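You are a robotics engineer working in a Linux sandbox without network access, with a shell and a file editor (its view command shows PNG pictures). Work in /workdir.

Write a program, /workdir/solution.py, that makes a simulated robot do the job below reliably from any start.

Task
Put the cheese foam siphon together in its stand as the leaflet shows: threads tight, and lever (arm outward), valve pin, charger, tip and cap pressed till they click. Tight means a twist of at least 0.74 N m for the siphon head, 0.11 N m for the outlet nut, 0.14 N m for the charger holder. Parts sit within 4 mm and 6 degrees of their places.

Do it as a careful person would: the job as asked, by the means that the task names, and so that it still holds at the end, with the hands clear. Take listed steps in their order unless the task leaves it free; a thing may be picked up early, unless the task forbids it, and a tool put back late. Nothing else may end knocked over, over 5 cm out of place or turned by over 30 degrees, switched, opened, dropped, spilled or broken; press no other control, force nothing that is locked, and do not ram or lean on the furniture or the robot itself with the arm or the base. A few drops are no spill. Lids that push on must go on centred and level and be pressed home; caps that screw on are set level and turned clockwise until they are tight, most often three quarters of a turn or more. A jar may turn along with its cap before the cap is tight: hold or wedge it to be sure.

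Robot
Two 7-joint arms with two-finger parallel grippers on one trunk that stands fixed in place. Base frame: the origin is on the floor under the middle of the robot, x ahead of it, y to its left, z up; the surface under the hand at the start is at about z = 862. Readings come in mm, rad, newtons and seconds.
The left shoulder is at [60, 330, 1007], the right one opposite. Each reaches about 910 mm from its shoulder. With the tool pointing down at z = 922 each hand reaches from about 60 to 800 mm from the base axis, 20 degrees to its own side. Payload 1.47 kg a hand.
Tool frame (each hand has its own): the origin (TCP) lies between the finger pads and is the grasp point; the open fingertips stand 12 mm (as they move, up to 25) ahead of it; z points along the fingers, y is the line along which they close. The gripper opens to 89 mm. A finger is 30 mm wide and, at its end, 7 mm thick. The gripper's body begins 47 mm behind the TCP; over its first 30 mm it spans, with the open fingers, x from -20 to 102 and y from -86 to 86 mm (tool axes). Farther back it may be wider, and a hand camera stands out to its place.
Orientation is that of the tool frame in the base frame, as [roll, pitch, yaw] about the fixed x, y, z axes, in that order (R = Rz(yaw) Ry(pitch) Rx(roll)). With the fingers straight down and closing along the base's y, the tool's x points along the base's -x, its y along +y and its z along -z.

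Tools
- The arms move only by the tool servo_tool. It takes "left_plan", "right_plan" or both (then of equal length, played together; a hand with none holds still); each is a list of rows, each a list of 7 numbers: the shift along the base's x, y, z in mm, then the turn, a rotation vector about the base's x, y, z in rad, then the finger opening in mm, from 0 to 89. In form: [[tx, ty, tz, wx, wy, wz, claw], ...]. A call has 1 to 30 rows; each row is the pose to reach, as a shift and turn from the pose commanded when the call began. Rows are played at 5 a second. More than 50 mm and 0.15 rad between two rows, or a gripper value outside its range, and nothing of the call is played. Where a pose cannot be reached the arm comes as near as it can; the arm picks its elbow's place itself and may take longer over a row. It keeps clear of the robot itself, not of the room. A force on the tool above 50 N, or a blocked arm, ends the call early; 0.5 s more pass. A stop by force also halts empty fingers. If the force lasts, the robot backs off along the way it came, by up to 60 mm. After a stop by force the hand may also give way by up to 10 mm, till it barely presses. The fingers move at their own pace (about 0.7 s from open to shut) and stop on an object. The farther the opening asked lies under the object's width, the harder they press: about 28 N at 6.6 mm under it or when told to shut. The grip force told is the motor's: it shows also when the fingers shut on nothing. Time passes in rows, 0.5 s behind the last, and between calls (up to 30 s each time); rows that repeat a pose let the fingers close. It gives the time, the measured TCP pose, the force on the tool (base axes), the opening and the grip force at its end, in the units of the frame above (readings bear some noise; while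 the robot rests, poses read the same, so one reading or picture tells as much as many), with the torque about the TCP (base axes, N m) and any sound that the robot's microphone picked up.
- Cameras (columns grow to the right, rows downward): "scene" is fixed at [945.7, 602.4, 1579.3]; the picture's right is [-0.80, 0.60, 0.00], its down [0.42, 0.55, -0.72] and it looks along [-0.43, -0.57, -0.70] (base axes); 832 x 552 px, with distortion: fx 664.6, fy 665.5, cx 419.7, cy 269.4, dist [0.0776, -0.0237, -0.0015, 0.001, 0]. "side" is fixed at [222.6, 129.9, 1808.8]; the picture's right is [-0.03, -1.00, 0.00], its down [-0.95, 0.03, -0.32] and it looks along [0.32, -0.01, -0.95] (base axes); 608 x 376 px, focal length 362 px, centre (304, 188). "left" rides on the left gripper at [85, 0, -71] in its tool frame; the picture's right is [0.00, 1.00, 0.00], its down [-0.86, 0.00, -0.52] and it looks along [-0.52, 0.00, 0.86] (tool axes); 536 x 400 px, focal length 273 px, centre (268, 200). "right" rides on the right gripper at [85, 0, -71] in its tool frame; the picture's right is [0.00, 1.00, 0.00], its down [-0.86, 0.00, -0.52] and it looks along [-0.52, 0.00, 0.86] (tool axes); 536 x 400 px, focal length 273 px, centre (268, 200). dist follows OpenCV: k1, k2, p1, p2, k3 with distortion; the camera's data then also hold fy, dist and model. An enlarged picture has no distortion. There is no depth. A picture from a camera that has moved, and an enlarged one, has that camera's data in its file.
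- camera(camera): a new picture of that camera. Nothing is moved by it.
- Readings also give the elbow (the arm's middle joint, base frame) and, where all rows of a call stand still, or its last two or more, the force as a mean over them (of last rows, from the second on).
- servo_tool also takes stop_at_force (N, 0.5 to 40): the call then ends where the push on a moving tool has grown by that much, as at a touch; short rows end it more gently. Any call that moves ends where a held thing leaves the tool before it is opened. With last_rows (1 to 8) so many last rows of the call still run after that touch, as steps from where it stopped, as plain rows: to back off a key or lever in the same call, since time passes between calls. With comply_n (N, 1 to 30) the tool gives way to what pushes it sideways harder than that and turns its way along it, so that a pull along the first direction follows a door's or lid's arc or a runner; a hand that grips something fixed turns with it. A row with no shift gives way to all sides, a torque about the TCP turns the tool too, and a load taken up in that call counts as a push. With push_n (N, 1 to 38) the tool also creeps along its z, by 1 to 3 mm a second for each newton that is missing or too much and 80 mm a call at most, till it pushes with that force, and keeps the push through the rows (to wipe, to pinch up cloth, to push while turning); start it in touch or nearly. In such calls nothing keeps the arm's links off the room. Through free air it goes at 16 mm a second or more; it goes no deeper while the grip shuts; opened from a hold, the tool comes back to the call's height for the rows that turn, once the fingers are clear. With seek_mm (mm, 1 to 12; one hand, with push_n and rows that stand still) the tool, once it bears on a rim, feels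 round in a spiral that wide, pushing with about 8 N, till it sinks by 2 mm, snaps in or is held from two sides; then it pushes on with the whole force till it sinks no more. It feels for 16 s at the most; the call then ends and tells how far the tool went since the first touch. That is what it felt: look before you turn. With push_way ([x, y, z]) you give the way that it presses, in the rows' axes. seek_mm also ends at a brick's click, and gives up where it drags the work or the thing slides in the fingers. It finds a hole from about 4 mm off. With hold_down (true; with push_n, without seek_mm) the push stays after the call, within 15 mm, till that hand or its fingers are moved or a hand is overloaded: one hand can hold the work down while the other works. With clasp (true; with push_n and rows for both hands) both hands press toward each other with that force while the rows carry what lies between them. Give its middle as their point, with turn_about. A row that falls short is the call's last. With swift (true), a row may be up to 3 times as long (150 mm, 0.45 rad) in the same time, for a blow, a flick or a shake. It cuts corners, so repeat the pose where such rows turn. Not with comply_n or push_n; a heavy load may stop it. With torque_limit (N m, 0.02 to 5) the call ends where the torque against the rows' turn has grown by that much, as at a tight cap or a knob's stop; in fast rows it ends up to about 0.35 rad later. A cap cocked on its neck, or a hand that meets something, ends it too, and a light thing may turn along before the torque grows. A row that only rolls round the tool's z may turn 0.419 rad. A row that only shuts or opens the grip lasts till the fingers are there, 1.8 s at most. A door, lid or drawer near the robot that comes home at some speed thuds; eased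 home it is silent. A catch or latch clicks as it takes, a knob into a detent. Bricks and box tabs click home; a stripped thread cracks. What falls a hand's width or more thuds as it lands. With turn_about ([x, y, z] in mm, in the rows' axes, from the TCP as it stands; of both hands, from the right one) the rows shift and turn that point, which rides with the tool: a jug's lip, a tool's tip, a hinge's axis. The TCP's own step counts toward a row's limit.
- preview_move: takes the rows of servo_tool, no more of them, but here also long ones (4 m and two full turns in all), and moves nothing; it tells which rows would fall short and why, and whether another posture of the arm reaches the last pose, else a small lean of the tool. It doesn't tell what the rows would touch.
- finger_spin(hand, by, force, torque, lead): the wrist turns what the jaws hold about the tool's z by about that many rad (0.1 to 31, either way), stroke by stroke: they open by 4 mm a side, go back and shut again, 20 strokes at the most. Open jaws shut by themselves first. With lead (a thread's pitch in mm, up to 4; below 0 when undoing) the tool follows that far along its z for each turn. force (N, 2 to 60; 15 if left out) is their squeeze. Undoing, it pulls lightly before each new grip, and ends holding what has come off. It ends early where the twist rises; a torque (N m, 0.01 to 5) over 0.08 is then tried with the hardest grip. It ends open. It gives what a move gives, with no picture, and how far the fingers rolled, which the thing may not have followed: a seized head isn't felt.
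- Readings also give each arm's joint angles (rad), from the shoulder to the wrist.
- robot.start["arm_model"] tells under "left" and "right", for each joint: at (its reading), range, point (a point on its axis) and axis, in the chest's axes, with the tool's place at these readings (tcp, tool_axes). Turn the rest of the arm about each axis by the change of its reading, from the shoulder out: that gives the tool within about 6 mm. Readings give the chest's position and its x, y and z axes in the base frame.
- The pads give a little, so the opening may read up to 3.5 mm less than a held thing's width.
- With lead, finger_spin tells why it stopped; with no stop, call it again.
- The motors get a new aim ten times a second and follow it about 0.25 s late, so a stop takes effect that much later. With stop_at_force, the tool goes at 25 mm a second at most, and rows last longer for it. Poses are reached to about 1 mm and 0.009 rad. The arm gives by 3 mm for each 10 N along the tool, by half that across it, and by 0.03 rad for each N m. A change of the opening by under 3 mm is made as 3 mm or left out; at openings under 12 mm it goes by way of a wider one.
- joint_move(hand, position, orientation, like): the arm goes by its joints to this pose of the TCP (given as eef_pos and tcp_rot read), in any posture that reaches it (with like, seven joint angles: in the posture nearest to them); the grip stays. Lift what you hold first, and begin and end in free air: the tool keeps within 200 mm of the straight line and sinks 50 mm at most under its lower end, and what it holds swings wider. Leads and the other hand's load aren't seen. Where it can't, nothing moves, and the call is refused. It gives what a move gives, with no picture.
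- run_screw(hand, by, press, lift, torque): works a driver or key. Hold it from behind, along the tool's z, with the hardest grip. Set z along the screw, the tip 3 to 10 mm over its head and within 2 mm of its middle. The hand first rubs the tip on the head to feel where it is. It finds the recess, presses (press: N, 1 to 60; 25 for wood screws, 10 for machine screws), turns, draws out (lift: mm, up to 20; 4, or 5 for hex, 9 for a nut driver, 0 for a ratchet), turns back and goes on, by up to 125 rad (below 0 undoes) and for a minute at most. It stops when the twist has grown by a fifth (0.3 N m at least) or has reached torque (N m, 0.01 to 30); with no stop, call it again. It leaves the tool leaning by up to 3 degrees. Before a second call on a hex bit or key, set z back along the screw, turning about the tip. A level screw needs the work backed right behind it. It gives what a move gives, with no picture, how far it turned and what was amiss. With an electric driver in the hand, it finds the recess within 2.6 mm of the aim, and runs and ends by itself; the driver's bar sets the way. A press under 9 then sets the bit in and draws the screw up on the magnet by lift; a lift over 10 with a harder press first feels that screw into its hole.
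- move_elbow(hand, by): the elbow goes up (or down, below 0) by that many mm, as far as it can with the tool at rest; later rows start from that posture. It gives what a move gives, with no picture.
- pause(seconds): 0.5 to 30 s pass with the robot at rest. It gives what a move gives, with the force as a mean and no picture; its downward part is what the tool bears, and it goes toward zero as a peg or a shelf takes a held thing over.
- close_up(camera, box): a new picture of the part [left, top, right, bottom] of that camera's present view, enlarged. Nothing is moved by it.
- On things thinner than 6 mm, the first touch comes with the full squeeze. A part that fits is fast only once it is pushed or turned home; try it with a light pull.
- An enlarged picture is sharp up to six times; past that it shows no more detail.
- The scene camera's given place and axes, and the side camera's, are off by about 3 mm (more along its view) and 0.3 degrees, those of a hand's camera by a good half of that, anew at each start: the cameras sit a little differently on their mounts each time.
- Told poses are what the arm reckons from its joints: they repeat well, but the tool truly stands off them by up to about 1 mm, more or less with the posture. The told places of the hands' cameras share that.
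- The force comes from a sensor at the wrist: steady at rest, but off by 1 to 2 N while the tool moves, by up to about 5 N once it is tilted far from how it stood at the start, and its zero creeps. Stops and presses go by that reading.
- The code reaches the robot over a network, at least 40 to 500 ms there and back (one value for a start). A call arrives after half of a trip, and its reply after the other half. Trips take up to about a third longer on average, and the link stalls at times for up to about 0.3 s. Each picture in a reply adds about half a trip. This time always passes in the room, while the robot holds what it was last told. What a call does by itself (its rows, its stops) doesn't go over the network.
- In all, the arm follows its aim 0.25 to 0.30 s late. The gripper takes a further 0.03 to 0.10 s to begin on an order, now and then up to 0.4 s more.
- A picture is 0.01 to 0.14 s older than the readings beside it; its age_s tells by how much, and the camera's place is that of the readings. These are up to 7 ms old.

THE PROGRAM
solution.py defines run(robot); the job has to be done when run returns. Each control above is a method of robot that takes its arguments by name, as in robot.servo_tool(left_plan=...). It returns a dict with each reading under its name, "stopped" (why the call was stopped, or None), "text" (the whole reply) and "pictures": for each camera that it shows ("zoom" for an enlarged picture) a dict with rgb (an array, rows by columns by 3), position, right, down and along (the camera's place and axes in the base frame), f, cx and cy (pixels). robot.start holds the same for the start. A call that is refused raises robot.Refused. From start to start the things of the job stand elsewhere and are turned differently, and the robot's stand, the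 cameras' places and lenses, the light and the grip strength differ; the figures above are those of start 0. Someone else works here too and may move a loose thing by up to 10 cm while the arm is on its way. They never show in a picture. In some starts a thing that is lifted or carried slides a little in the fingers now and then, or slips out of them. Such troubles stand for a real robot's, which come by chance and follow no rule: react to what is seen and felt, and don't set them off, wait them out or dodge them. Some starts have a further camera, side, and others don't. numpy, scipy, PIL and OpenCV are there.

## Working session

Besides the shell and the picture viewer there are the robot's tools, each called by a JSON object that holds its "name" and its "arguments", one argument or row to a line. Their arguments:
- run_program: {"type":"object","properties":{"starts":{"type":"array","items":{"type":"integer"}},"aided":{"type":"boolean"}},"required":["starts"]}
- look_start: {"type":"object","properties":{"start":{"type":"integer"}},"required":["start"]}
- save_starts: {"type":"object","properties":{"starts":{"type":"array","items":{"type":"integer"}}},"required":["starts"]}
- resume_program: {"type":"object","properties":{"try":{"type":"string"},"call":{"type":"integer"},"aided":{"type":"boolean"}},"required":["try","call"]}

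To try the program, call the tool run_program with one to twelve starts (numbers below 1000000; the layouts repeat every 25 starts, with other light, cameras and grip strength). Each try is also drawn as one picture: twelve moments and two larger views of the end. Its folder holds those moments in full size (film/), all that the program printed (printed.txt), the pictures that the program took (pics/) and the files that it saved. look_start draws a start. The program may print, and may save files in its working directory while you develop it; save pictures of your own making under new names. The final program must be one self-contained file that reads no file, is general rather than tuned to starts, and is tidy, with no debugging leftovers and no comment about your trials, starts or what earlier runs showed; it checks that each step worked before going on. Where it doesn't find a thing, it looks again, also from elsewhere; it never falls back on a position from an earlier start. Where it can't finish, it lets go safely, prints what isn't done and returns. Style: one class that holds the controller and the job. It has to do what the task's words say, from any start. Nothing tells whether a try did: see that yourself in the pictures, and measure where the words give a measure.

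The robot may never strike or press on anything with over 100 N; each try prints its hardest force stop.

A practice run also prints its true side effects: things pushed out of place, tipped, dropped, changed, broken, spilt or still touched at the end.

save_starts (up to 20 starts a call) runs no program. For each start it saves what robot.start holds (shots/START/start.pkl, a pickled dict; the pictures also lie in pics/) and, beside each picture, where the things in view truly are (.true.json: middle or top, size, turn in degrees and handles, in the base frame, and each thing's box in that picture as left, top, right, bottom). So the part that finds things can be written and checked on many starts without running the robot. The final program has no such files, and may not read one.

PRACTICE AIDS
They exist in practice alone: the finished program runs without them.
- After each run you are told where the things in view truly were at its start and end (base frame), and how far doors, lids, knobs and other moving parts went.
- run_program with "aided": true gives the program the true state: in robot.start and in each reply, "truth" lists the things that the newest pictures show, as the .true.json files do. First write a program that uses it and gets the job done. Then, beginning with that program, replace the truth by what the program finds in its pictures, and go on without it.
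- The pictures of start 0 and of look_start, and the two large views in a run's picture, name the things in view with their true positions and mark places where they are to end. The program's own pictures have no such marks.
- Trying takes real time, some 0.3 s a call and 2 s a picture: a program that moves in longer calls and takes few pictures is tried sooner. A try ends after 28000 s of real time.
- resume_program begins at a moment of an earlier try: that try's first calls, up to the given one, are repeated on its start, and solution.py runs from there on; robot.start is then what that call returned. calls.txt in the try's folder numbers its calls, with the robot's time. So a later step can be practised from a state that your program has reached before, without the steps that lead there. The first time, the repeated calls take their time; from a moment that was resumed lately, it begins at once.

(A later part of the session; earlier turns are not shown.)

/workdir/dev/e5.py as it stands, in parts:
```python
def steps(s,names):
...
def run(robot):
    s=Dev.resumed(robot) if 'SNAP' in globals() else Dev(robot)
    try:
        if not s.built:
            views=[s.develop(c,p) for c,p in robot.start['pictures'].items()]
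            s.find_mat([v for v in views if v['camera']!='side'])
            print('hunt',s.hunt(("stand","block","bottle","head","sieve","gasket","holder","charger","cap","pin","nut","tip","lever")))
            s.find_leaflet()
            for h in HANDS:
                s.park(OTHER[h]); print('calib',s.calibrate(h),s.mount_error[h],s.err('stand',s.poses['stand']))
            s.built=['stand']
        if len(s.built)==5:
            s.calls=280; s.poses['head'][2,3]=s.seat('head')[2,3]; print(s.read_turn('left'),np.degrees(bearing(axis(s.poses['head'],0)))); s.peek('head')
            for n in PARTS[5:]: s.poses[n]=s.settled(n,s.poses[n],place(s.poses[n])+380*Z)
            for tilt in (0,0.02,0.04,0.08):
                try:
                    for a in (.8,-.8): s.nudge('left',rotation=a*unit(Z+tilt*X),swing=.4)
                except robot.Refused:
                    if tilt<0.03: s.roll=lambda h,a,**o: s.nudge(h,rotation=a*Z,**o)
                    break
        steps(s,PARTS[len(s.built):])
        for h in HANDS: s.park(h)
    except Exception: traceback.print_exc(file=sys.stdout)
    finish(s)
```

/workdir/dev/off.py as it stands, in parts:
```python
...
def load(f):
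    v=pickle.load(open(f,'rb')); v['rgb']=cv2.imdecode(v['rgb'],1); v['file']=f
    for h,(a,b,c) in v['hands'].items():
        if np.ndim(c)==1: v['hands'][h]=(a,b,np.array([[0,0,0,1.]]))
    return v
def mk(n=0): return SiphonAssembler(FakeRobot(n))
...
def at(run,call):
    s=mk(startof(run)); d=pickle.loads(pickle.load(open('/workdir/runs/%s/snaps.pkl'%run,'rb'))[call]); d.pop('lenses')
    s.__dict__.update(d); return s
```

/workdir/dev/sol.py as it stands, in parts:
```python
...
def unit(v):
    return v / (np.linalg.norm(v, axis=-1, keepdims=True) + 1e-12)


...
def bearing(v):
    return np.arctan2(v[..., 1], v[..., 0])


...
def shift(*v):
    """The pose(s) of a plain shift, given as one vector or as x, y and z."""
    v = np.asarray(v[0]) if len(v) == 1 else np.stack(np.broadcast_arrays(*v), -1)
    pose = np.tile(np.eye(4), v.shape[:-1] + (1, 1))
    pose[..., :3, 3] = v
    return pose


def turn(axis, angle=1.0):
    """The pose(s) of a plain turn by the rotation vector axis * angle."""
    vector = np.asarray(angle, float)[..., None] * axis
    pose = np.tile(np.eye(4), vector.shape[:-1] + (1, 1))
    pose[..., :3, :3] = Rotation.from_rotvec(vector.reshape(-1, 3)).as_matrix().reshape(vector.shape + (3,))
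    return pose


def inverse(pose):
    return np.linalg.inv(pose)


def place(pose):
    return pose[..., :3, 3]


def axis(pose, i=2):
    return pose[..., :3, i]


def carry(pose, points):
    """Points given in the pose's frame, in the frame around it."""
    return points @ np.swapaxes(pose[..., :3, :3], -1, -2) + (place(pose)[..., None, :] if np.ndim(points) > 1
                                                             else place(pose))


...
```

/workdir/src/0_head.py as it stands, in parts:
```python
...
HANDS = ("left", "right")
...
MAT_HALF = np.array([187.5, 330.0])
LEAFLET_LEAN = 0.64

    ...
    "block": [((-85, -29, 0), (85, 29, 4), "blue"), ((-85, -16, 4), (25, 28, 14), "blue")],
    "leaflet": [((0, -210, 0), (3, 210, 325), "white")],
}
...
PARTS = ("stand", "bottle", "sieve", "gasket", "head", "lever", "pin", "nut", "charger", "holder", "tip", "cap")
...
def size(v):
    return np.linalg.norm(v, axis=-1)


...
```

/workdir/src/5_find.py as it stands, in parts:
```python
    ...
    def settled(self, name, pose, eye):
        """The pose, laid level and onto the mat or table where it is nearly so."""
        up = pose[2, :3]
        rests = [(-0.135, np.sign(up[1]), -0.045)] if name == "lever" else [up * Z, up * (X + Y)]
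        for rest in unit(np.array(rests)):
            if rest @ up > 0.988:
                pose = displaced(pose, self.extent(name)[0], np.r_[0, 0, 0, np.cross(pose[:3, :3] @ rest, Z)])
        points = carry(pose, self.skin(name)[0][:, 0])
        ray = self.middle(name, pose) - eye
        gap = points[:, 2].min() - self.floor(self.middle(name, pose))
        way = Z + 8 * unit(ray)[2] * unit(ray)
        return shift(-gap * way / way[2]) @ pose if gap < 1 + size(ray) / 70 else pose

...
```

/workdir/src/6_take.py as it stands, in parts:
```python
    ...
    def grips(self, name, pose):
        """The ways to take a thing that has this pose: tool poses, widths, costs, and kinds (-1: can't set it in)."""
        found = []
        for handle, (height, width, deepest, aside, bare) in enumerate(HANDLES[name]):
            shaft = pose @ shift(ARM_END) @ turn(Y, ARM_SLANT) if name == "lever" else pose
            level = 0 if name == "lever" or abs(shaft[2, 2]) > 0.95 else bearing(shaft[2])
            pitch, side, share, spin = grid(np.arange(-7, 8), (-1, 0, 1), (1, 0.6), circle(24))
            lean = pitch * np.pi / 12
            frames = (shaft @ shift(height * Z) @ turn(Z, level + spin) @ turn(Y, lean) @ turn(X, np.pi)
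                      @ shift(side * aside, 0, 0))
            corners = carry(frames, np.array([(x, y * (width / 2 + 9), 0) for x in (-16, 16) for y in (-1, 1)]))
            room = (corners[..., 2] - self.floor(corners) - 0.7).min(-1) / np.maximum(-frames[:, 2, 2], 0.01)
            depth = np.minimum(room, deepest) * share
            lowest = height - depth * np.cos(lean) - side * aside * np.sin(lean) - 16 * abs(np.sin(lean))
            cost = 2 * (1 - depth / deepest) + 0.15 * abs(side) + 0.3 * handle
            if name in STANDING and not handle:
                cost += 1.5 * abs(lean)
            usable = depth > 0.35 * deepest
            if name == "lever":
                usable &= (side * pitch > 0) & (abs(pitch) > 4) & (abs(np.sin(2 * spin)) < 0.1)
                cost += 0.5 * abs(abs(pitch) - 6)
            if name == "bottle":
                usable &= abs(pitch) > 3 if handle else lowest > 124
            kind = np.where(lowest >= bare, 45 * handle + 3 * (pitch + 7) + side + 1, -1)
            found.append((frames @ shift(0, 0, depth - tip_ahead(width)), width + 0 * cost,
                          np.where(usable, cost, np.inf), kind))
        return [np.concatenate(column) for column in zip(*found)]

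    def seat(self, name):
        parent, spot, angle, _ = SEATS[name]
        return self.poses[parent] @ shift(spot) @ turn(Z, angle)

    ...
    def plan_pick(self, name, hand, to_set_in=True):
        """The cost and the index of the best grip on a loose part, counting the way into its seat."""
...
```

View /workdir/tmp/m.jpg

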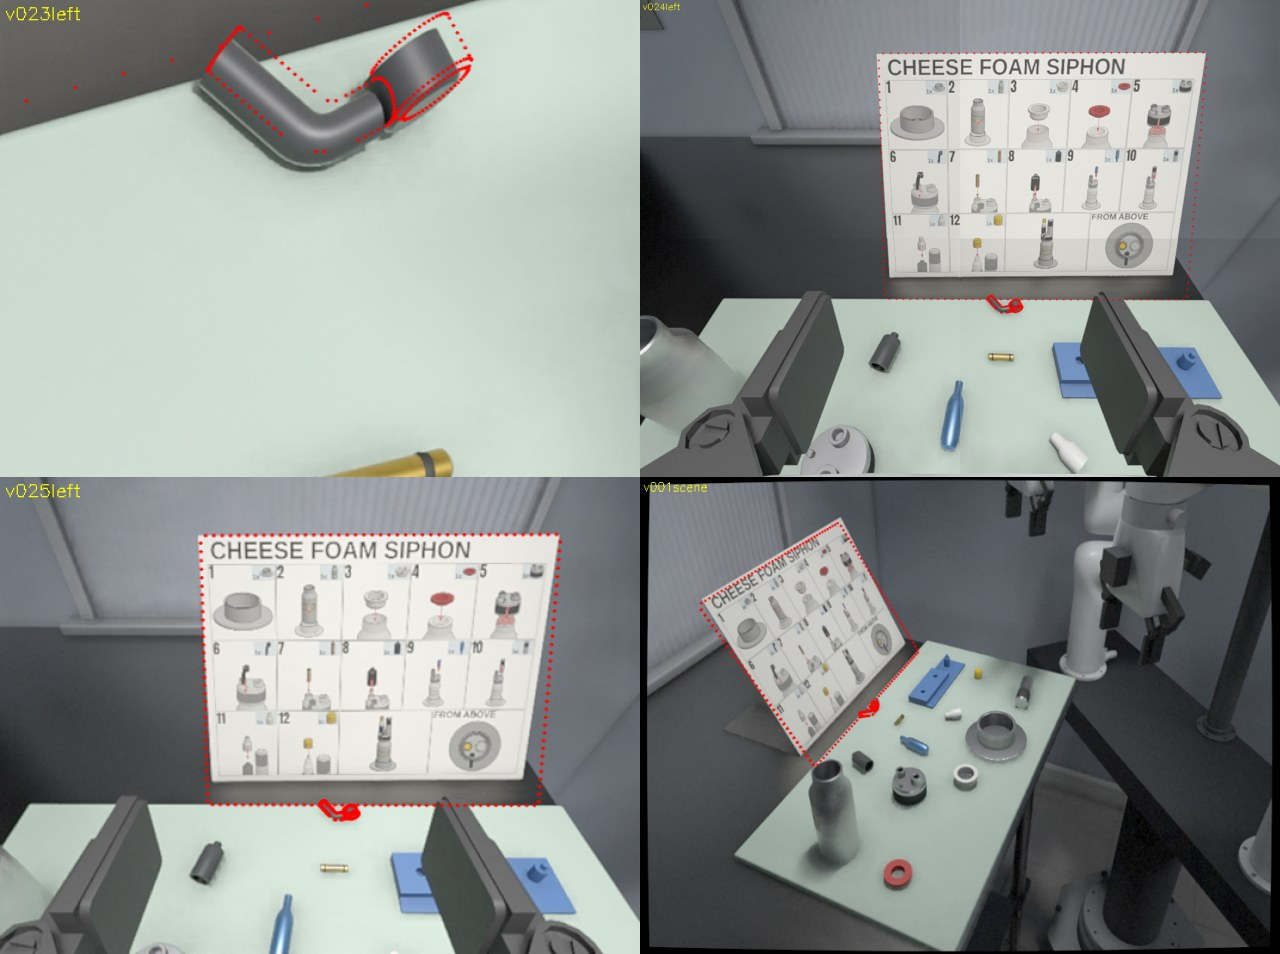

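```bash
cd /workdir && cat > tmp/q.py <<'E'
import sys,re; sys.path.insert(0,'dev')
from off import *
from scipy.optimize import least_squares
s=mk()
for f in sorted(glob.glob('runs/0*/v*leaflet.pkl')):
    v=load(f); g=cv2.GaussianBlur(v['rgb'],(0,0),1).astype(float); m=((g.mean(2)>0.62*np.percentile(g.mean(2),90))&(g[...,1]<1.035*(g[...,0]+g[...,2])/2)).astype(np.uint8)
    c=max(cv2.findContours(m,cv2.RETR_EXTERNAL,cv2.CHAIN_APPROX_NONE)[0],key=cv2.contourArea); q=cv2.approxPolyDP(c,8,True)[:,0].astype(float)
    if len(q)!=4: continue
    R=v['pose']; eye=place(R); rays=np.c_[(q-v['centre'])/v['focal'],np.ones(4)]@R[:3,:3].T
    rays=unit(rays); o=np.argsort(rays[:,2]); lo=rays[o[:2]]; hi=rays[o[2:]]; lo=lo[np.argsort(bearing(lo))]; hi=hi[np.argsort(bearing(hi))]
    def res(p): return (unit(carry(shift(p[:3])@turn(Z,p[3])@turn(Y,p[4]),np.array([(0,-210,0),(0,210,0),(0,-210,p[5]),(0,210,p[5])]))-eye)-np.r_[lo,hi]).ravel()*400
    r=least_squares(res,[700,-100,852,bearing(axis(v['mat'],0)),.5,297]); t=v['truth'].get('leaflet',{})
    print(f[5:17],r.x,'%.1f'%r.cost,carry(inverse(v['mat']),r.x[:3]),t.get('size'))
E
python3 tmp/q.py
```

```text
009_start3/v [ 613.56 -268.17  857.31   -0.74    0.52  300.1 ] 0.7 [ 235.21 -104.03   -4.69] [420.0, 193.0, 265.0]
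012_start12/ [ 679.3  -274.28  854.34   -0.76    0.52  298.32] 0.4 [ 242.02 -105.87   -7.66] [420.0, 193.0, 265.0]
012_start3/v [ 614.48 -267.    858.84   -0.75    0.52  298.96] 0.5 [ 235.04 -102.56   -3.16] [420.0, 193.0, 265.0]
```

```bash
cd /workdir && python3 - <<'E'
p='src/0_head.py'; s=open(p).read()
s=s.replace('LEAFLET_LEAN = 0.64','LEAFLET_LEAN = 0.52').replace('((0, -210, 0), (3, 210, 325), "white")','((0, -210, 7), (3, 210, 305), "white")')
open(p,'w').write(s)
p='src/6_take.py'; s=open(p).read()
s=s.replace('level = 0 if name == "lever" or abs(shaft[2, 2]) > 0.95 else','level = 0 if abs(shaft[2, 2]) > 0.95 else').replace('(abs(np.sin(2 * spin)) < 0.1)','(abs(np.sin(2 * (level + spin))) < 0.6)')
s=s.replace("usable = depth > 0.35 * deepest","usable = (depth > 0.35 * deepest) & (frames[:, 2, 2] < 0.01)")
open(p,'w').write(s)
p='src/5_find.py'; s=open(p).read()
s=s.replace("if gap < 1 + size(ray) / 70 else pose","if gap < 1 + size(ray) / 70 and name != \"leaflet\" else pose")
open(p,'w').write(s)
p='dev/e5.py'; s=open(p).read()
i=s.index("            for tilt in (0,0.02"); j=s.index("        steps(s,PARTS")
s=s[:i]+"            s.poses['leaflet']=shift(677,-272,849)@turn(Z,-.76)@turn(Y,.52)\n"+s[j:]
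open(p,'w').write(s)
E
dev/mk e5 013_start12 279; cat > tmp/q.py <<'E'
import sys,re; sys.path.insert(0,'dev')
from off import *
s=at('015_start12',290); s.poses['leaflet']=shift(677,-272,849)@turn(Z,-.76)@turn(Y,.52)
for n in PARTS[5:]:
    print(n,[s.plan_pick(n,h) for h in HANDS]); s.poses[n]=s.seat(n); s.built.append(n)
E
python3 tmp/q.py
```

```text
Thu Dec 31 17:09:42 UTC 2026
lever [(inf, None, None), (np.float64(1.838845758637245), np.int64(156), 16)]
pin [(inf, None, None), (np.float64(1.5648739935081988), np.int64(252), 16)]
nut [(np.float64(2.9363426848733827), np.int64(109), 16), (np.float64(1.6330184748140404), np.int64(253), 16)]
charger [(np.float64(2.045111705490788), np.int64(1872), 16), (np.float64(1.025319413895466), np.int64(1920), 16)]
holder [(np.float64(0.8738602700624776), np.int64(1872), 16), (np.float64(1.0588771034795168), np.int64(1920), 16)]
tip [(inf, None, None), (np.float64(1.8825214871642608), np.int64(253), 16)]
cap [(np.float64(0.745545634038308), np.int64(1030), 16), (np.float64(1.0766180366422529), np.int64(1072), 16)]
```

{"name": "resume_program", "arguments": {
  "try": "013_start12",
  "call": 280,
  "aided": true
}}

```text
start 12: the program ran to its end; ended at 902 s after 319 calls; force stops 0; side effects: none; picture: runs/016_start12/film.png
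truly, at the start (base frame, mm): siphon stand middle [466.0, -16.0, 881.0], turned 128.0 degrees; siphon bottle middle [793.0, 115.0, 934.0], turned 70.0 degrees; neck sieve middle [558.0, 59.0, 871.0], turned 176.0 degrees; head gasket middle [720.0, 197.0, 867.0], turned 120.0 degrees; siphon head middle [659.0, 52.0, 884.0], turned 132.0 degrees; siphon lever middle [672.0, -196.0, 868.0], turned -99.0 degrees; brass valve pin middle [626.0, -136.0, 866.0], turned 138.0 degrees; outlet nut middle [723.0, -45.0, 873.0], turned 27.0 degrees; gas charger middle [620.0, -53.0, 871.0], turned -55.0 degrees; charger holder middle [356.0, -114.0, 875.0], turned 53.0 degrees; foam tip middle [522.0, -107.0, 871.0], turned -4.0 degrees; tip cap middle [421.0, -216.0, 871.0], turned -58.0 degrees; small drying block middle [511.0, -228.0, 878.0], turned -135.0 degrees
truly, at the end (base frame, mm): siphon stand middle [466.0, -16.0, 881.0], turned 128.0 degrees; siphon bottle middle [465.0, -16.0, 942.0], turned 24.0 degrees; siphon head middle [465.0, -16.0, 1025.0], turned -49.0 degrees; siphon lever middle [438.0, -35.0, 1031.0], turned -52.0 degrees; brass valve pin middle [454.0, -4.0, 1050.0], turned 118.0 degrees; outlet nut middle [454.0, -4.0, 1057.0], turned 31.0 degrees; gas charger middle [475.0, -28.0, 1067.0], turned -50.0 degrees; charger holder middle [475.0, -28.0, 1074.0], turned -64.0 degrees; foam tip middle [522.0, -107.0, 871.0], turned -4.0 degrees; tip cap middle [421.0, -216.0, 871.0], turned -58.0 degrees; small drying block middle [511.0, -228.0, 878.0], turned -135.0 degrees; leaflet middle [748.0, -337.0, 983.0], turned -134.0 degrees
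.poses[name]
           ~~~~~~~~~~^^^^^^
KeyError: 'tip'
real 1012 s, in calls 973 s, pictures 125
```

```bash
cd /workdir && dev/log 016_start12 | head -62
```

```text
True -79.7209127041907
 truth head [464.0, -15.0, 1025.0] yaw -80.0 tilt 0 [1003.0, 1047.0]
===== lever
turn 0.5235987755982987
#284 t398 crown<turn_siphon r 0,0,0 r0.00 c68 -> 398.5,24.2,952.6 F 0.2,0.2,0.2 M 0,0.02,-0.03 w68 g0 (1s)
#285 REFUSED joint_move right [330.44 64.96 952.81] it found no way there; nothing moved
#285 REFUSED joint_move right [330.44 64.96 952.81] it found no way there; nothing moved
#288 t406 crown<turn_siphon r 0.2,-0.4,-19.7 r0.01 c68 -> 465,-16.3,1069.2 F 0.2,-0.1,0.1 M -0.01,0.04,0.01 w68 g0 (1s)
#290 t408 crown<turn_siphon r -1.1,1.4,-30.6 r0.01 c68 stop=6 -> 464.4,-15.1,1038 F 0.2,0.1,0.5 M -0.02,0.03,0.01 w68 g0 (2s)
#291 t410 turn_siphon r 0,0,0 r0.00 c0 -> 464.2,-15.3,1038.2 F -0.2,-0.5,0.5 M 0.03,0.01,0.01 w57.6 g28 (3s)
#292 t411 turn_siphon r 0,0,0 r0.52 c0 -> 464.5,-15.1,1038.2 F 0.6,0.3,0.4 M 0.19,-0.08,-0.01 w57.6 g28 (4s)
#293 t412 turn_siphon r 0,0,0 r0.00 c68 -> 464.4,-15.1,1038.2 F 0,-0.3,0 M 0.04,-0.01,0.02 w68.4 g0 (1s)
#294 t413 turn_siphon r 0,0,55 r0.00 c68 -> 464.4,-14.9,1092.6 F 0.5,0.1,-0.6 M -0.01,0.07,0.02 w68.4 g0 (1s)
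True -49.60966142380923
 truth head [465.0, -15.0, 1025.0] yaw -50.0 tilt 0 [1003.0, 1047.0]
 truth bottle [465.0, -15.0, 942.0] yaw 24.0 tilt 0 [870.0, 1015.0]
 seen lever v78 worth 0.71 score 0.71 shown 1.00 [ 671.3 -195.8 867. ] err [ 0.5 -0.1 -1. ] tilt 93/93
 seen lever v79 worth 0.75 score 0.75 shown 1.00 [ 671.5 -196.1 867.6] err [ 0.7 -0.4 -0.4] tilt 93/93
#311 t440 steer<line_up r 0,0.1,-27.9 r0.00 c0 -> 411.5,-27.6,1030.4 F -0.1,0.5,0.1 M 0,0.02,-0.02 w8.4 g28 (1s)
 measure lever [80, 81, 82] score 0.55 part moved [-1.09 0.38 0.33] [ 0.03 -0.02 0.02] siphon moved [ 1.01 1.03 -0.09] [-0.] offset [ 2.79 0.41 -19.73] [-0.03 0.02 -0.02] err [ 0.1 1.4 -0.7] tilt 2/2 err [-0.1 1.2 0.3] tilt 0/0
#319 t453 steer<line_up r 2.3,0.5,-9 r0.04 c0 -> 414,-27.6,1021.4 F -0.4,0.6,0.1 M 0.01,0.03,0.02 w8.4 g28 (2s)
line True
#320 t456 steer<lower r -0.3,0.5,-9.8 r0.00 c0 stop=4 -> 413.8,-27.3,1012.8 F -0.4,0.3,2 M 0.01,-0.03,0.03 w8.4 g28 (4s)
lower True 1.2683144496456862
 truth lever [438.0, -34.0, 1032.0] yaw -50.0 tilt 0 [1017.0, 1047.0]
#322 t457 let_go r 0,0,0 r0.00 c19 -> 413.6,-27.1,1011.7 F -0.8,0,-0.3 M 0.01,0.04,0 w19.2 g0 (2s)
#323 t458 let_go r -23.6,38.2,-2.5 r0.00 c19 -> 390,12.2,1009.4 F -0.5,0.5,0 M -0.02,0,0.03 w19.2 g0 (2s)
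 truth lever [438.0, -33.0, 1031.0] yaw -54.0 tilt 6 [1014.0, 1049.0]
#325 t462 press l 0,0,0 r0.00 c0 -> 475.1,4.2,1124.8 F -0.6,0.3,0.1 M -0.08,-0.06,0.07 w0 g22 (2s)
#328 t466 press l -1,0.4,-36.1 r0.00 c0 stop=5 -> 446.3,-24.7,1078.2 F -0.2,0.3,0 M -0.04,0,0.02 w0 g22 (2s)
#329 t470 press l 0.1,-0.3,-20.5 r0.00 c0 stop=35 -> 446.7,-25.6,1070.2 F -2.9,2.6,16.2 M 0.03,0.02,0.01 w0 g22 (7s)
#330 t471 press l 0,0,45 r0.00 c0 -> 445.7,-24.9,1102.7 F -0.4,0.5,0.2 M -0.08,-0.04,0.02 w0 g23 (2s)
press False
 truth lever [438.0, -33.0, 1031.0] yaw -55.0 tilt 6 [1014.0, 1049.0]
 truth head [465.0, -15.0, 1025.0] yaw -51.0 tilt 0 [1003.0, 1047.0]
===== pin
 seen pin v84 worth 0.74 score 0.74 shown 1.00 [ 625.4 -134.8 867. ] err [-0.6 1.2 1. ] tilt 90/90
 seen pin v85 worth 0.67 score 0.67 shown 1.00 [ 625.2 -135.6 866.9] err [-0.8 0.4 0.9] tilt 89/90
#347 t493 steer<line_up r -0.1,-0.6,-28.6 r0.00 c0 -> 443.8,18.7,1088.1 F 0.2,0.6,0.3 M 0.03,0.03,-0.05 w8 g28 (2s)
#351 REFUSED joint_move left [ 424.79 -26.06 1253.58] it found no way there; nothing moved
 measure pin [86, 87, 88] score 0.43 part moved [-0.61 1.04 0.11] [ 0. -0.01 -0. ] siphon moved [-0.2 -0.45 -0.21] [-0.] offset [ 0.35 -0.7 -23.96] [-0. 0.01 0. ] err [-0.9 0.3 0.1] tilt 1/180 err [-0.7 0.5 0.1] tilt 0/0
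#356 t507 steer<line_up r 0.7,-0.6,-8.9 r0.01 c0 -> 445.1,18.5,1079.3 F -0.3,0.7,0.2 M 0.03,0.03,0.01 w8 g28 (4s)
line True
#357 t510 steer<lower r -0.2,-0.5,-9.8 r0.01 c0 stop=4 -> 444.9,18,1070.3 F 0.1,0.8,2.4 M -0.03,-0.02,0.06 w8 g27 (5s)
#358 t511 lower r 0,0,-5.8 r0.00 c0 stop=4 -> 444.8,17.9,1065.5 F 0.9,1.4,4.9 M -0.04,-0.05,0.06 w8 g28 (4s)
lower True 0.9871030987601443
 truth pin [455.0, -2.0, 1051.0] yaw 117.0 tilt 179 [1036.0, 1066.0]
#360 t513 steps<run r 0,0,-4 r0.00 c0 stop=30 -> 444.8,18,1063.9 F -0.2,1.4,9.2 M -0.11,-0.08,0.02 w8 g28 (4s) heard: snap
 truth pin [455.0, -2.0, 1050.0] yaw 117.0 tilt 180 [1035.0, 1065.0]
#362 t514 let_go r 0,0,0 r0.00 c19 -> 444.8,18,1063.8 F -0.2,0.5,0.4 M 0.03,0.02,0.01 w18.8 g0 (3s)
#363 t516 let_go r -19.9,40.3,0 r0.00 c19 -> 425,57.9,1060 F -0.5,0.6,0.1 M -0.01,0,0.04 w18.8 g0 (1s)
 truth pin [455.0, -2.0, 1050.0] yaw 117.0 tilt 180 [1035.0, 1065.0]
#365 t518 press l 0,0,0 r0.00 c0 -> 419.7,-24.1,1130.1 F 0,0.5,0.2 M -0.04,0.02,-0.02 w0 g23 (2s)
#368 t522 press l 0.3,0.6,-31.2 r0.00 c0 stop=5 -> 453.8,-0.6,1103.4 F -0.2,0.4,0.1 M -0.05,-0.01,0.01 w0 g22 (2s)
#369 t527 press l -0.2,-0.1,-26 r0.00 c0 stop=35 -> 453.8,-1.2,1089.2 F -1.3,1.9,15.7 M -0.06,0.04,0 w0 g22 (8s)
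#370 t528 press l 0,0,45 r0.00 c0 -> 453.6,-0.9,1121.7 F -0.4,0.3,0.4 M -0.04,-0.04,0.01 w0 g23 (2s)
press False
 truth pin [454.0, -2.0, 1050.0] yaw 117.0 tilt 179 [1035.0, 1065.0]
 truth head [465.0, -15.0, 1025.0] yaw -50.0 tilt 0 [1003.0, 1047.0]
===== nut
#372 t531 park<pick l jm [ 491. 287. 1220.] q [ 0.4 -0. -0.3 1.3 -0. 1.8 -0. ] DEV 0.27
 seen nut v90 worth 0.58 score 0.66 shown 1.00 [722.6 -45.5 874.4] err [-0.4 -0.5 1.4] tilt 89/90
```

```bash
cd /workdir && W=215 dev/log 016_start12 '===== nut' | grep -v 'let_go\|steady\|crown\|steer<line\|truth bottle\|truth head\|^line\| wind . 0,0,0 r0.00\| c3[37] ' | head -75
```

```text
===== nut
#372 t531 park<pick l jm [ 491. 287. 1220.] q [ 0.4 -0. -0.3 1.3 -0. 1.8 -0. ] DEV 0.27
 seen nut v90 worth 0.58 score 0.66 shown 1.00 [722.6 -45.5 874.4] err [-0.4 -0.5 1.4] tilt 89/90
 seen nut v91 worth 0.60 score 0.63 shown 1.00 [722.9 -45.9 874.8] err [-0.1 -0.9 1.8] tilt 89/90
 measure nut [92, 93, 94] score 0.46 part moved [0.42 0.95 0.97] [ 0. 0. -0.02] siphon moved [1.03 0.06 0.5 ] [0.] offset [ 0.76 -1.15 -42.62] [-0. -0.01 0. ] err [-0.1 1.6 0.2] tilt 0/0 err [0.3 1.3 0.6] tilt 0/0
#398 t570 steer<lower r 0.2,0.3,-10.1 r0.00 c0 stop=4 -> 443.5,14,1090.7 F -0.2,0.8,0 M 0.01,0.01,-0.03 w22.8 g28 (3s)
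#399 t573 lower r 0,0,-22.8 r0.00 c0 stop=4 -> 443.2,13.9,1073.5 F -0.2,0.3,0.7 M 0.07,-0.02,-0.05 w22.8 g27 (6s) STOP 13: touch
lower True 5.628432819311229
 truth nut [454.0, -2.0, 1063.0] yaw 20.0 tilt 0 [1041.0, 1085.0]
 truth nut [454.0, -3.0, 1063.0] yaw 20.0 tilt 0 [1041.0, 1085.0]
 truth nut [455.0, -2.0, 1063.0] yaw 22.0 tilt 0 [1041.0, 1085.0]
#417 t607 roll<wind l 0,0,-1.3 r3.60 c0 torq=0.08 -> 454.5,-0.7,1079.7 F 0.5,-2.8,2.2 M -0.14,-0.14,0.04 w23.2 g28 (23s)
#421 t618 roll<wind l 0,0,-1.3 r3.60 c0 torq=0.08 -> 453.9,-0.7,1078 F 0.8,-2.8,-0.1 M -0.22,-0.05,0.03 w22.8 g28 (23s)
#425 t631 roll<wind l 0,0,-1.3 r3.60 c0 torq=0.08 -> 454.2,-1.2,1077.3 F 0.3,-2.6,2.5 M -0.26,-0.09,0.04 w23.2 g28 (26s)
#429 t642 roll<wind l 0,0,-1.3 r3.60 c0 torq=0.08 -> 454.3,-0.8,1075.6 F 0,-2.4,0 M -0.11,-0.03,0.02 w23.6 g28 (25s)
#433 t655 roll<wind l 0,0,-1.3 r3.60 c0 torq=0.08 -> 453.9,-0.9,1074.6 F 0.9,-2.2,2.7 M -0.13,-0.27,0.03 w22.8 g27 (29s)
#437 t662 roll<wind l 0,0,-1.3 r3.60 c0 torq=0.08 -> 454.3,-1,1073.7 F -1.1,-0.6,0.2 M -0.09,0.03,-0.11 w22.8 g28 (5s) STOP 6: torque
#438 t662 roll<wind l 0,0,0 r0.03 c0 -> 454.3,-0.9,1073.7 F -1.1,-0.1,0.3 M -0.07,0,0.19 w22.8 g27 (3s)
wind True
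 truth nut [455.0, -1.0, 1057.0] yaw 32.0 tilt 0 [1035.0, 1079.0]
===== charger
 seen charger v96 worth 0.64 score 0.64 shown 1.00 [619.7 -53.6 871.3] err [-0.9 0.2 0.4] tilt 90/90
 seen charger v97 worth 0.68 score 0.68 shown 1.00 [620. -54.2 872.2] err [-0.6 -0.4 1.2] tilt 91/90
 measure charger [98, 99, 100] score 0.44 part moved [-0.92 1.2 -0.47] [-0.01 -0.01 0.01] siphon moved [ 0.25 -0.72 -0.39] [0.04] offset [ 0.96 -1.97 -23.99] [ 0.01 0.01 -0. ] err [-1.6 0.4 0.7] tilt 1/0 err [-1.4 0
#470 t711 steer<lower r 0.3,-0.4,-9.7 r0.00 c0 stop=4 -> 488.6,-39.3,1088.2 F 1,-0.3,-2.1 M -0.12,-0.03,0.2 w17.6 g28 (7s) STOP 9: touch
lower True 6.8220037105363645
 truth charger [477.0, -26.0, 1074.0] yaw -49.0 tilt 0 [1041.0, 1106.0]
#472 t715 steps<run r 0,0,-9.8 r0.00 c0 stop=30 -> 488.1,-40,1086 F 2.2,-1.1,11 M 0.03,0.06,0.24 w17.6 g28 (8s)
 truth charger [477.0, -27.0, 1072.0] yaw -48.0 tilt 0 [1039.0, 1104.0]
 truth charger [477.0, -27.0, 1072.0] yaw -48.0 tilt 0 [1039.0, 1104.0]
#478 t722 press r 0,0,0 r0.00 c0 -> 517.4,-74.4,1080.3 F 1.6,-0.3,0.6 M -0.08,-0.05,0.18 w0 g21 (1s)
#483 t731 press r 0.9,0.3,-30.5 r0.01 c0 stop=5 -> 476.3,-26.4,1139 F 0.6,-0.1,0.3 M 0,0.09,0.01 w0 g21 (2s)
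#484 t736 press r 0.1,0.4,-26.3 r0.01 c0 stop=35 -> 476.9,-25.3,1123.9 F -0.9,-1.1,15.1 M -0.13,0.06,0.08 w0 g22 (9s) heard: snap
#485 t737 press r 0,0,45 r0.00 c0 -> 476.7,-25.7,1157 F 0.3,0.4,-0.1 M -0.06,0.03,0.02 w0 g21 (2s)
press False
 truth charger [477.0, -27.0, 1067.0] yaw -49.0 tilt 0 [1035.0, 1100.0]
===== holder
 seen holder v102 worth 0.50 score 0.50 shown 1.00 [ 355.4 -113. 875.4] err [-0.6 1. 0.4] tilt 91/90
 seen holder v105 worth 0.45 score 0.55 shown 1.00 [ 355.2 -113.3 875.8] err [-0.8 0.7 0.8] tilt 90/90
 measure holder [110, 111, 112] score 0.51 part moved [-0.97 1.11 0.41] [ 0. -0.02 0.01] siphon moved [0.13 0.16 0.17] [-0.] offset [ 0.91 -0.58 -77.39] [ 0. 0.02 -0. ] err [-1.1 0.8 0.3] tilt 1/1 err [-0.6 0.3 0.4]
#517 t772 steer<lower r 0.2,0.1,-10.3 r0.00 c0 stop=4 -> 485,-41.3,1149.3 F 1.5,-0.1,0 M -0.1,-0.04,0.23 w26.8 g28 (3s)
#518 t778 lower r 0,0,-57.9 r0.00 c0 stop=4 -> 484.7,-41.5,1098.1 F 1.5,-0.3,0.6 M -0.05,-0.11,0.28 w26.8 g28 (10s) STOP 30: touch
lower True 6.675171196920928
 truth holder [477.0, -27.0, 1080.0] yaw -63.0 tilt 0 [1041.0, 1118.0]
 truth holder [476.0, -27.0, 1080.0] yaw -63.0 tilt 0 [1041.0, 1118.0]
 truth holder [476.0, -27.0, 1080.0] yaw -63.0 tilt 0 [1041.0, 1118.0]
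#535 t811 roll<wind r 0,0,-1.3 r3.60 c0 torq=0.08 -> 475.9,-27.8,1112.8 F 3.3,-2.7,2.1 M -0.1,-0.22,0.04 w26.8 g28 (28s)
#537 t816 roll<wind r 0,0,0 r3.58 c38 -> 474.3,-26.1,1112.4 F 0.5,0.2,0 M -0.06,0.08,0.01 w37.2 g0 (7s)
#539 t825 roll<wind r 0,0,-1.3 r3.60 c0 torq=0.08 -> 475.6,-28.6,1111.6 F 2.7,-1.4,1.4 M 0.02,0.04,0.05 w26.4 g28 (28s)
#541 t829 roll<wind r 0,0,0 r3.62 c38 -> 474.5,-27.1,1111.1 F 0.7,-0.3,-0.5 M 0,0.1,0.02 w37.6 g0 (8s)
#543 t836 roll<wind r 0,0,-1.3 r3.60 c0 torq=0.08 -> 476,-28.6,1109.7 F 2.7,-1.9,0 M -0.13,-0.2,0.04 w26.4 g28 (24s)
#545 t840 roll<wind r 0,0,0 r3.60 c38 -> 474.1,-25.8,1109.6 F 0.3,0.1,-0.1 M -0.03,0.05,0.01 w37.2 g0 (8s)
#547 t847 roll<wind r 0,0,-1.3 r3.60 c0 torq=0.08 -> 475.6,-28.5,1108.8 F 3.6,-2.2,0 M -0.03,-0.06,0.02 w26.4 g28 (24s)
#549 t851 roll<wind r 0,0,0 r3.61 c38 -> 474,-26.4,1108.2 F 0.1,0.4,0.1 M -0.07,0.02,0.01 w37.6 g0 (8s)
#551 t860 roll<wind r 0,0,-1.3 r3.60 c0 torq=0.08 -> 475.8,-27.8,1106.9 F 3.3,-2.5,-0.1 M -0.13,-0.16,0.02 w26.8 g28 (29s)
#553 t864 roll<wind r 0,0,0 r3.60 c38 -> 474.7,-26.1,1107.2 F 0.7,0.7,-0.2 M -0.12,0.1,0.03 w36.9 g0 (7s)
#555 t867 roll<wind r 0,0,-1.3 r3.60 c0 torq=0.08 -> 474.4,-26.3,1107.4 F 0.8,0.9,-0.1 M -0.08,0.01,-0.1 w26.4 g28 (7s) STOP 5: torque
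#556 t868 roll<wind r 0,0,0 r0.03 c0 -> 474.4,-26.2,1107.4 F 0.5,0.4,-0.2 M -0.08,0,0.13 w26.4 g28 (3s)
#557 t869 roll<wind r 0,0,0 r0.03 c0 -> 474.5,-26.1,1107.4 F 0.5,0.3,-0.1 M -0.04,0.04,0.14 w26.4 g28 (3s)
#558 t870 roll<wind r 0,0,0 r0.03 c0 -> 474.4,-26.3,1107.4 F -0.1,0.1,0.6 M -0.11,0.1,0.16 w26.4 g28 (3s)
#559 t870 roll<wind r 0,0,0 r0.03 c0 -> 474.3,-26.3,1107.4 F 0.5,0.8,-0.2 M -0.07,0.02,0.17 w26.4 g28 (3s)
#560 t871 roll<wind r 0,0,0 r0.03 c0 -> 474.5,-26.3,1107.4 F 0.9,0.8,0.1 M -0.11,0.07,0.16 w26.4 g28 (3s)
#561 t872 roll<wind r 0,0,0 r0.03 c0 -> 474.5,-26.2,1107.4 F 0.7,0.6,0.1 M -0.06,0.07,0.19 w26.4 g28 (3s)
#562 t873 roll<wind r 0,0,0 r0.03 c0 -> 474.7,-26.2,1107.4 F 0.5,0.5,0 M -0.05,0.02,0.2 w26.4 g28 (3s)
#563 t874 roll<wind r 0,0,0 r0.03 c0 -> 474.8,-26.1,1107.4 F -0.1,0.2,0.1 M -0.03,-0.07,0.22 w26.4 g28 (3s)
#564 t875 roll<wind r 0,0,0 r0.03 c0 -> 474.9,-26.1,1107.4 F 0.2,0.3,-0.2 M -0.04,-0.01,0.22 w26.4 g28 (3s)
#565 t876 roll<wind r 0,0,0 r0.03 c0 -> 475,-26,1107.3 F 0.2,0.5,0 M -0.06,-0.01,0.24 w26.4 g28 (3s)
#566 t876 roll<wind r 0,0,0 r0.03 c0 -> 474.8,-26.5,1107.4 F 0.6,0.5,0.1 M -0.05,0.01,0.24 w26 g28 (3s)
#567 t877 roll<wind r 0,0,0 r0.03 c0 -> 474.7,-26.3,1107.4 F 0.8,0.1,0.2 M -0.03,0.02,0.24 w26 g28 (3s)
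#568 t878 roll<wind r 0,0,0 r0.03 c0 -> 474.8,-26.3,1107.4 F 0.6,0.5,-0.1 M -0.06,-0.01,0.22 w26 g28 (3s)
#569 t879 roll<wind r 0,0,0 r0.03 c0 -> 475,-26.2,1107.3 F 1.1,0.6,-0.1 M -0.09,0.07,0.24 w26 g28 (3s)
#570 t880 roll<wind r 0,0,0 r0.03 c0 -> 474.9,-26.1,1107.4 F 0.9,0.3,-0.2 M -0.09,-0.03,0.25 w26 g29 (3s)
#572 t882 roll<wind r 0,0,0 r0.95 c38 -> 473.6,-26.3,1107.5 F 0.4,0.2,-0.2 M -0.05,0.06,0.02 w37.2 g0 (3s)
wind False
 truth holder [475.0, -28.0, 1074.0] yaw -64.0 tilt 0 [1035.0, 1112.0]
```

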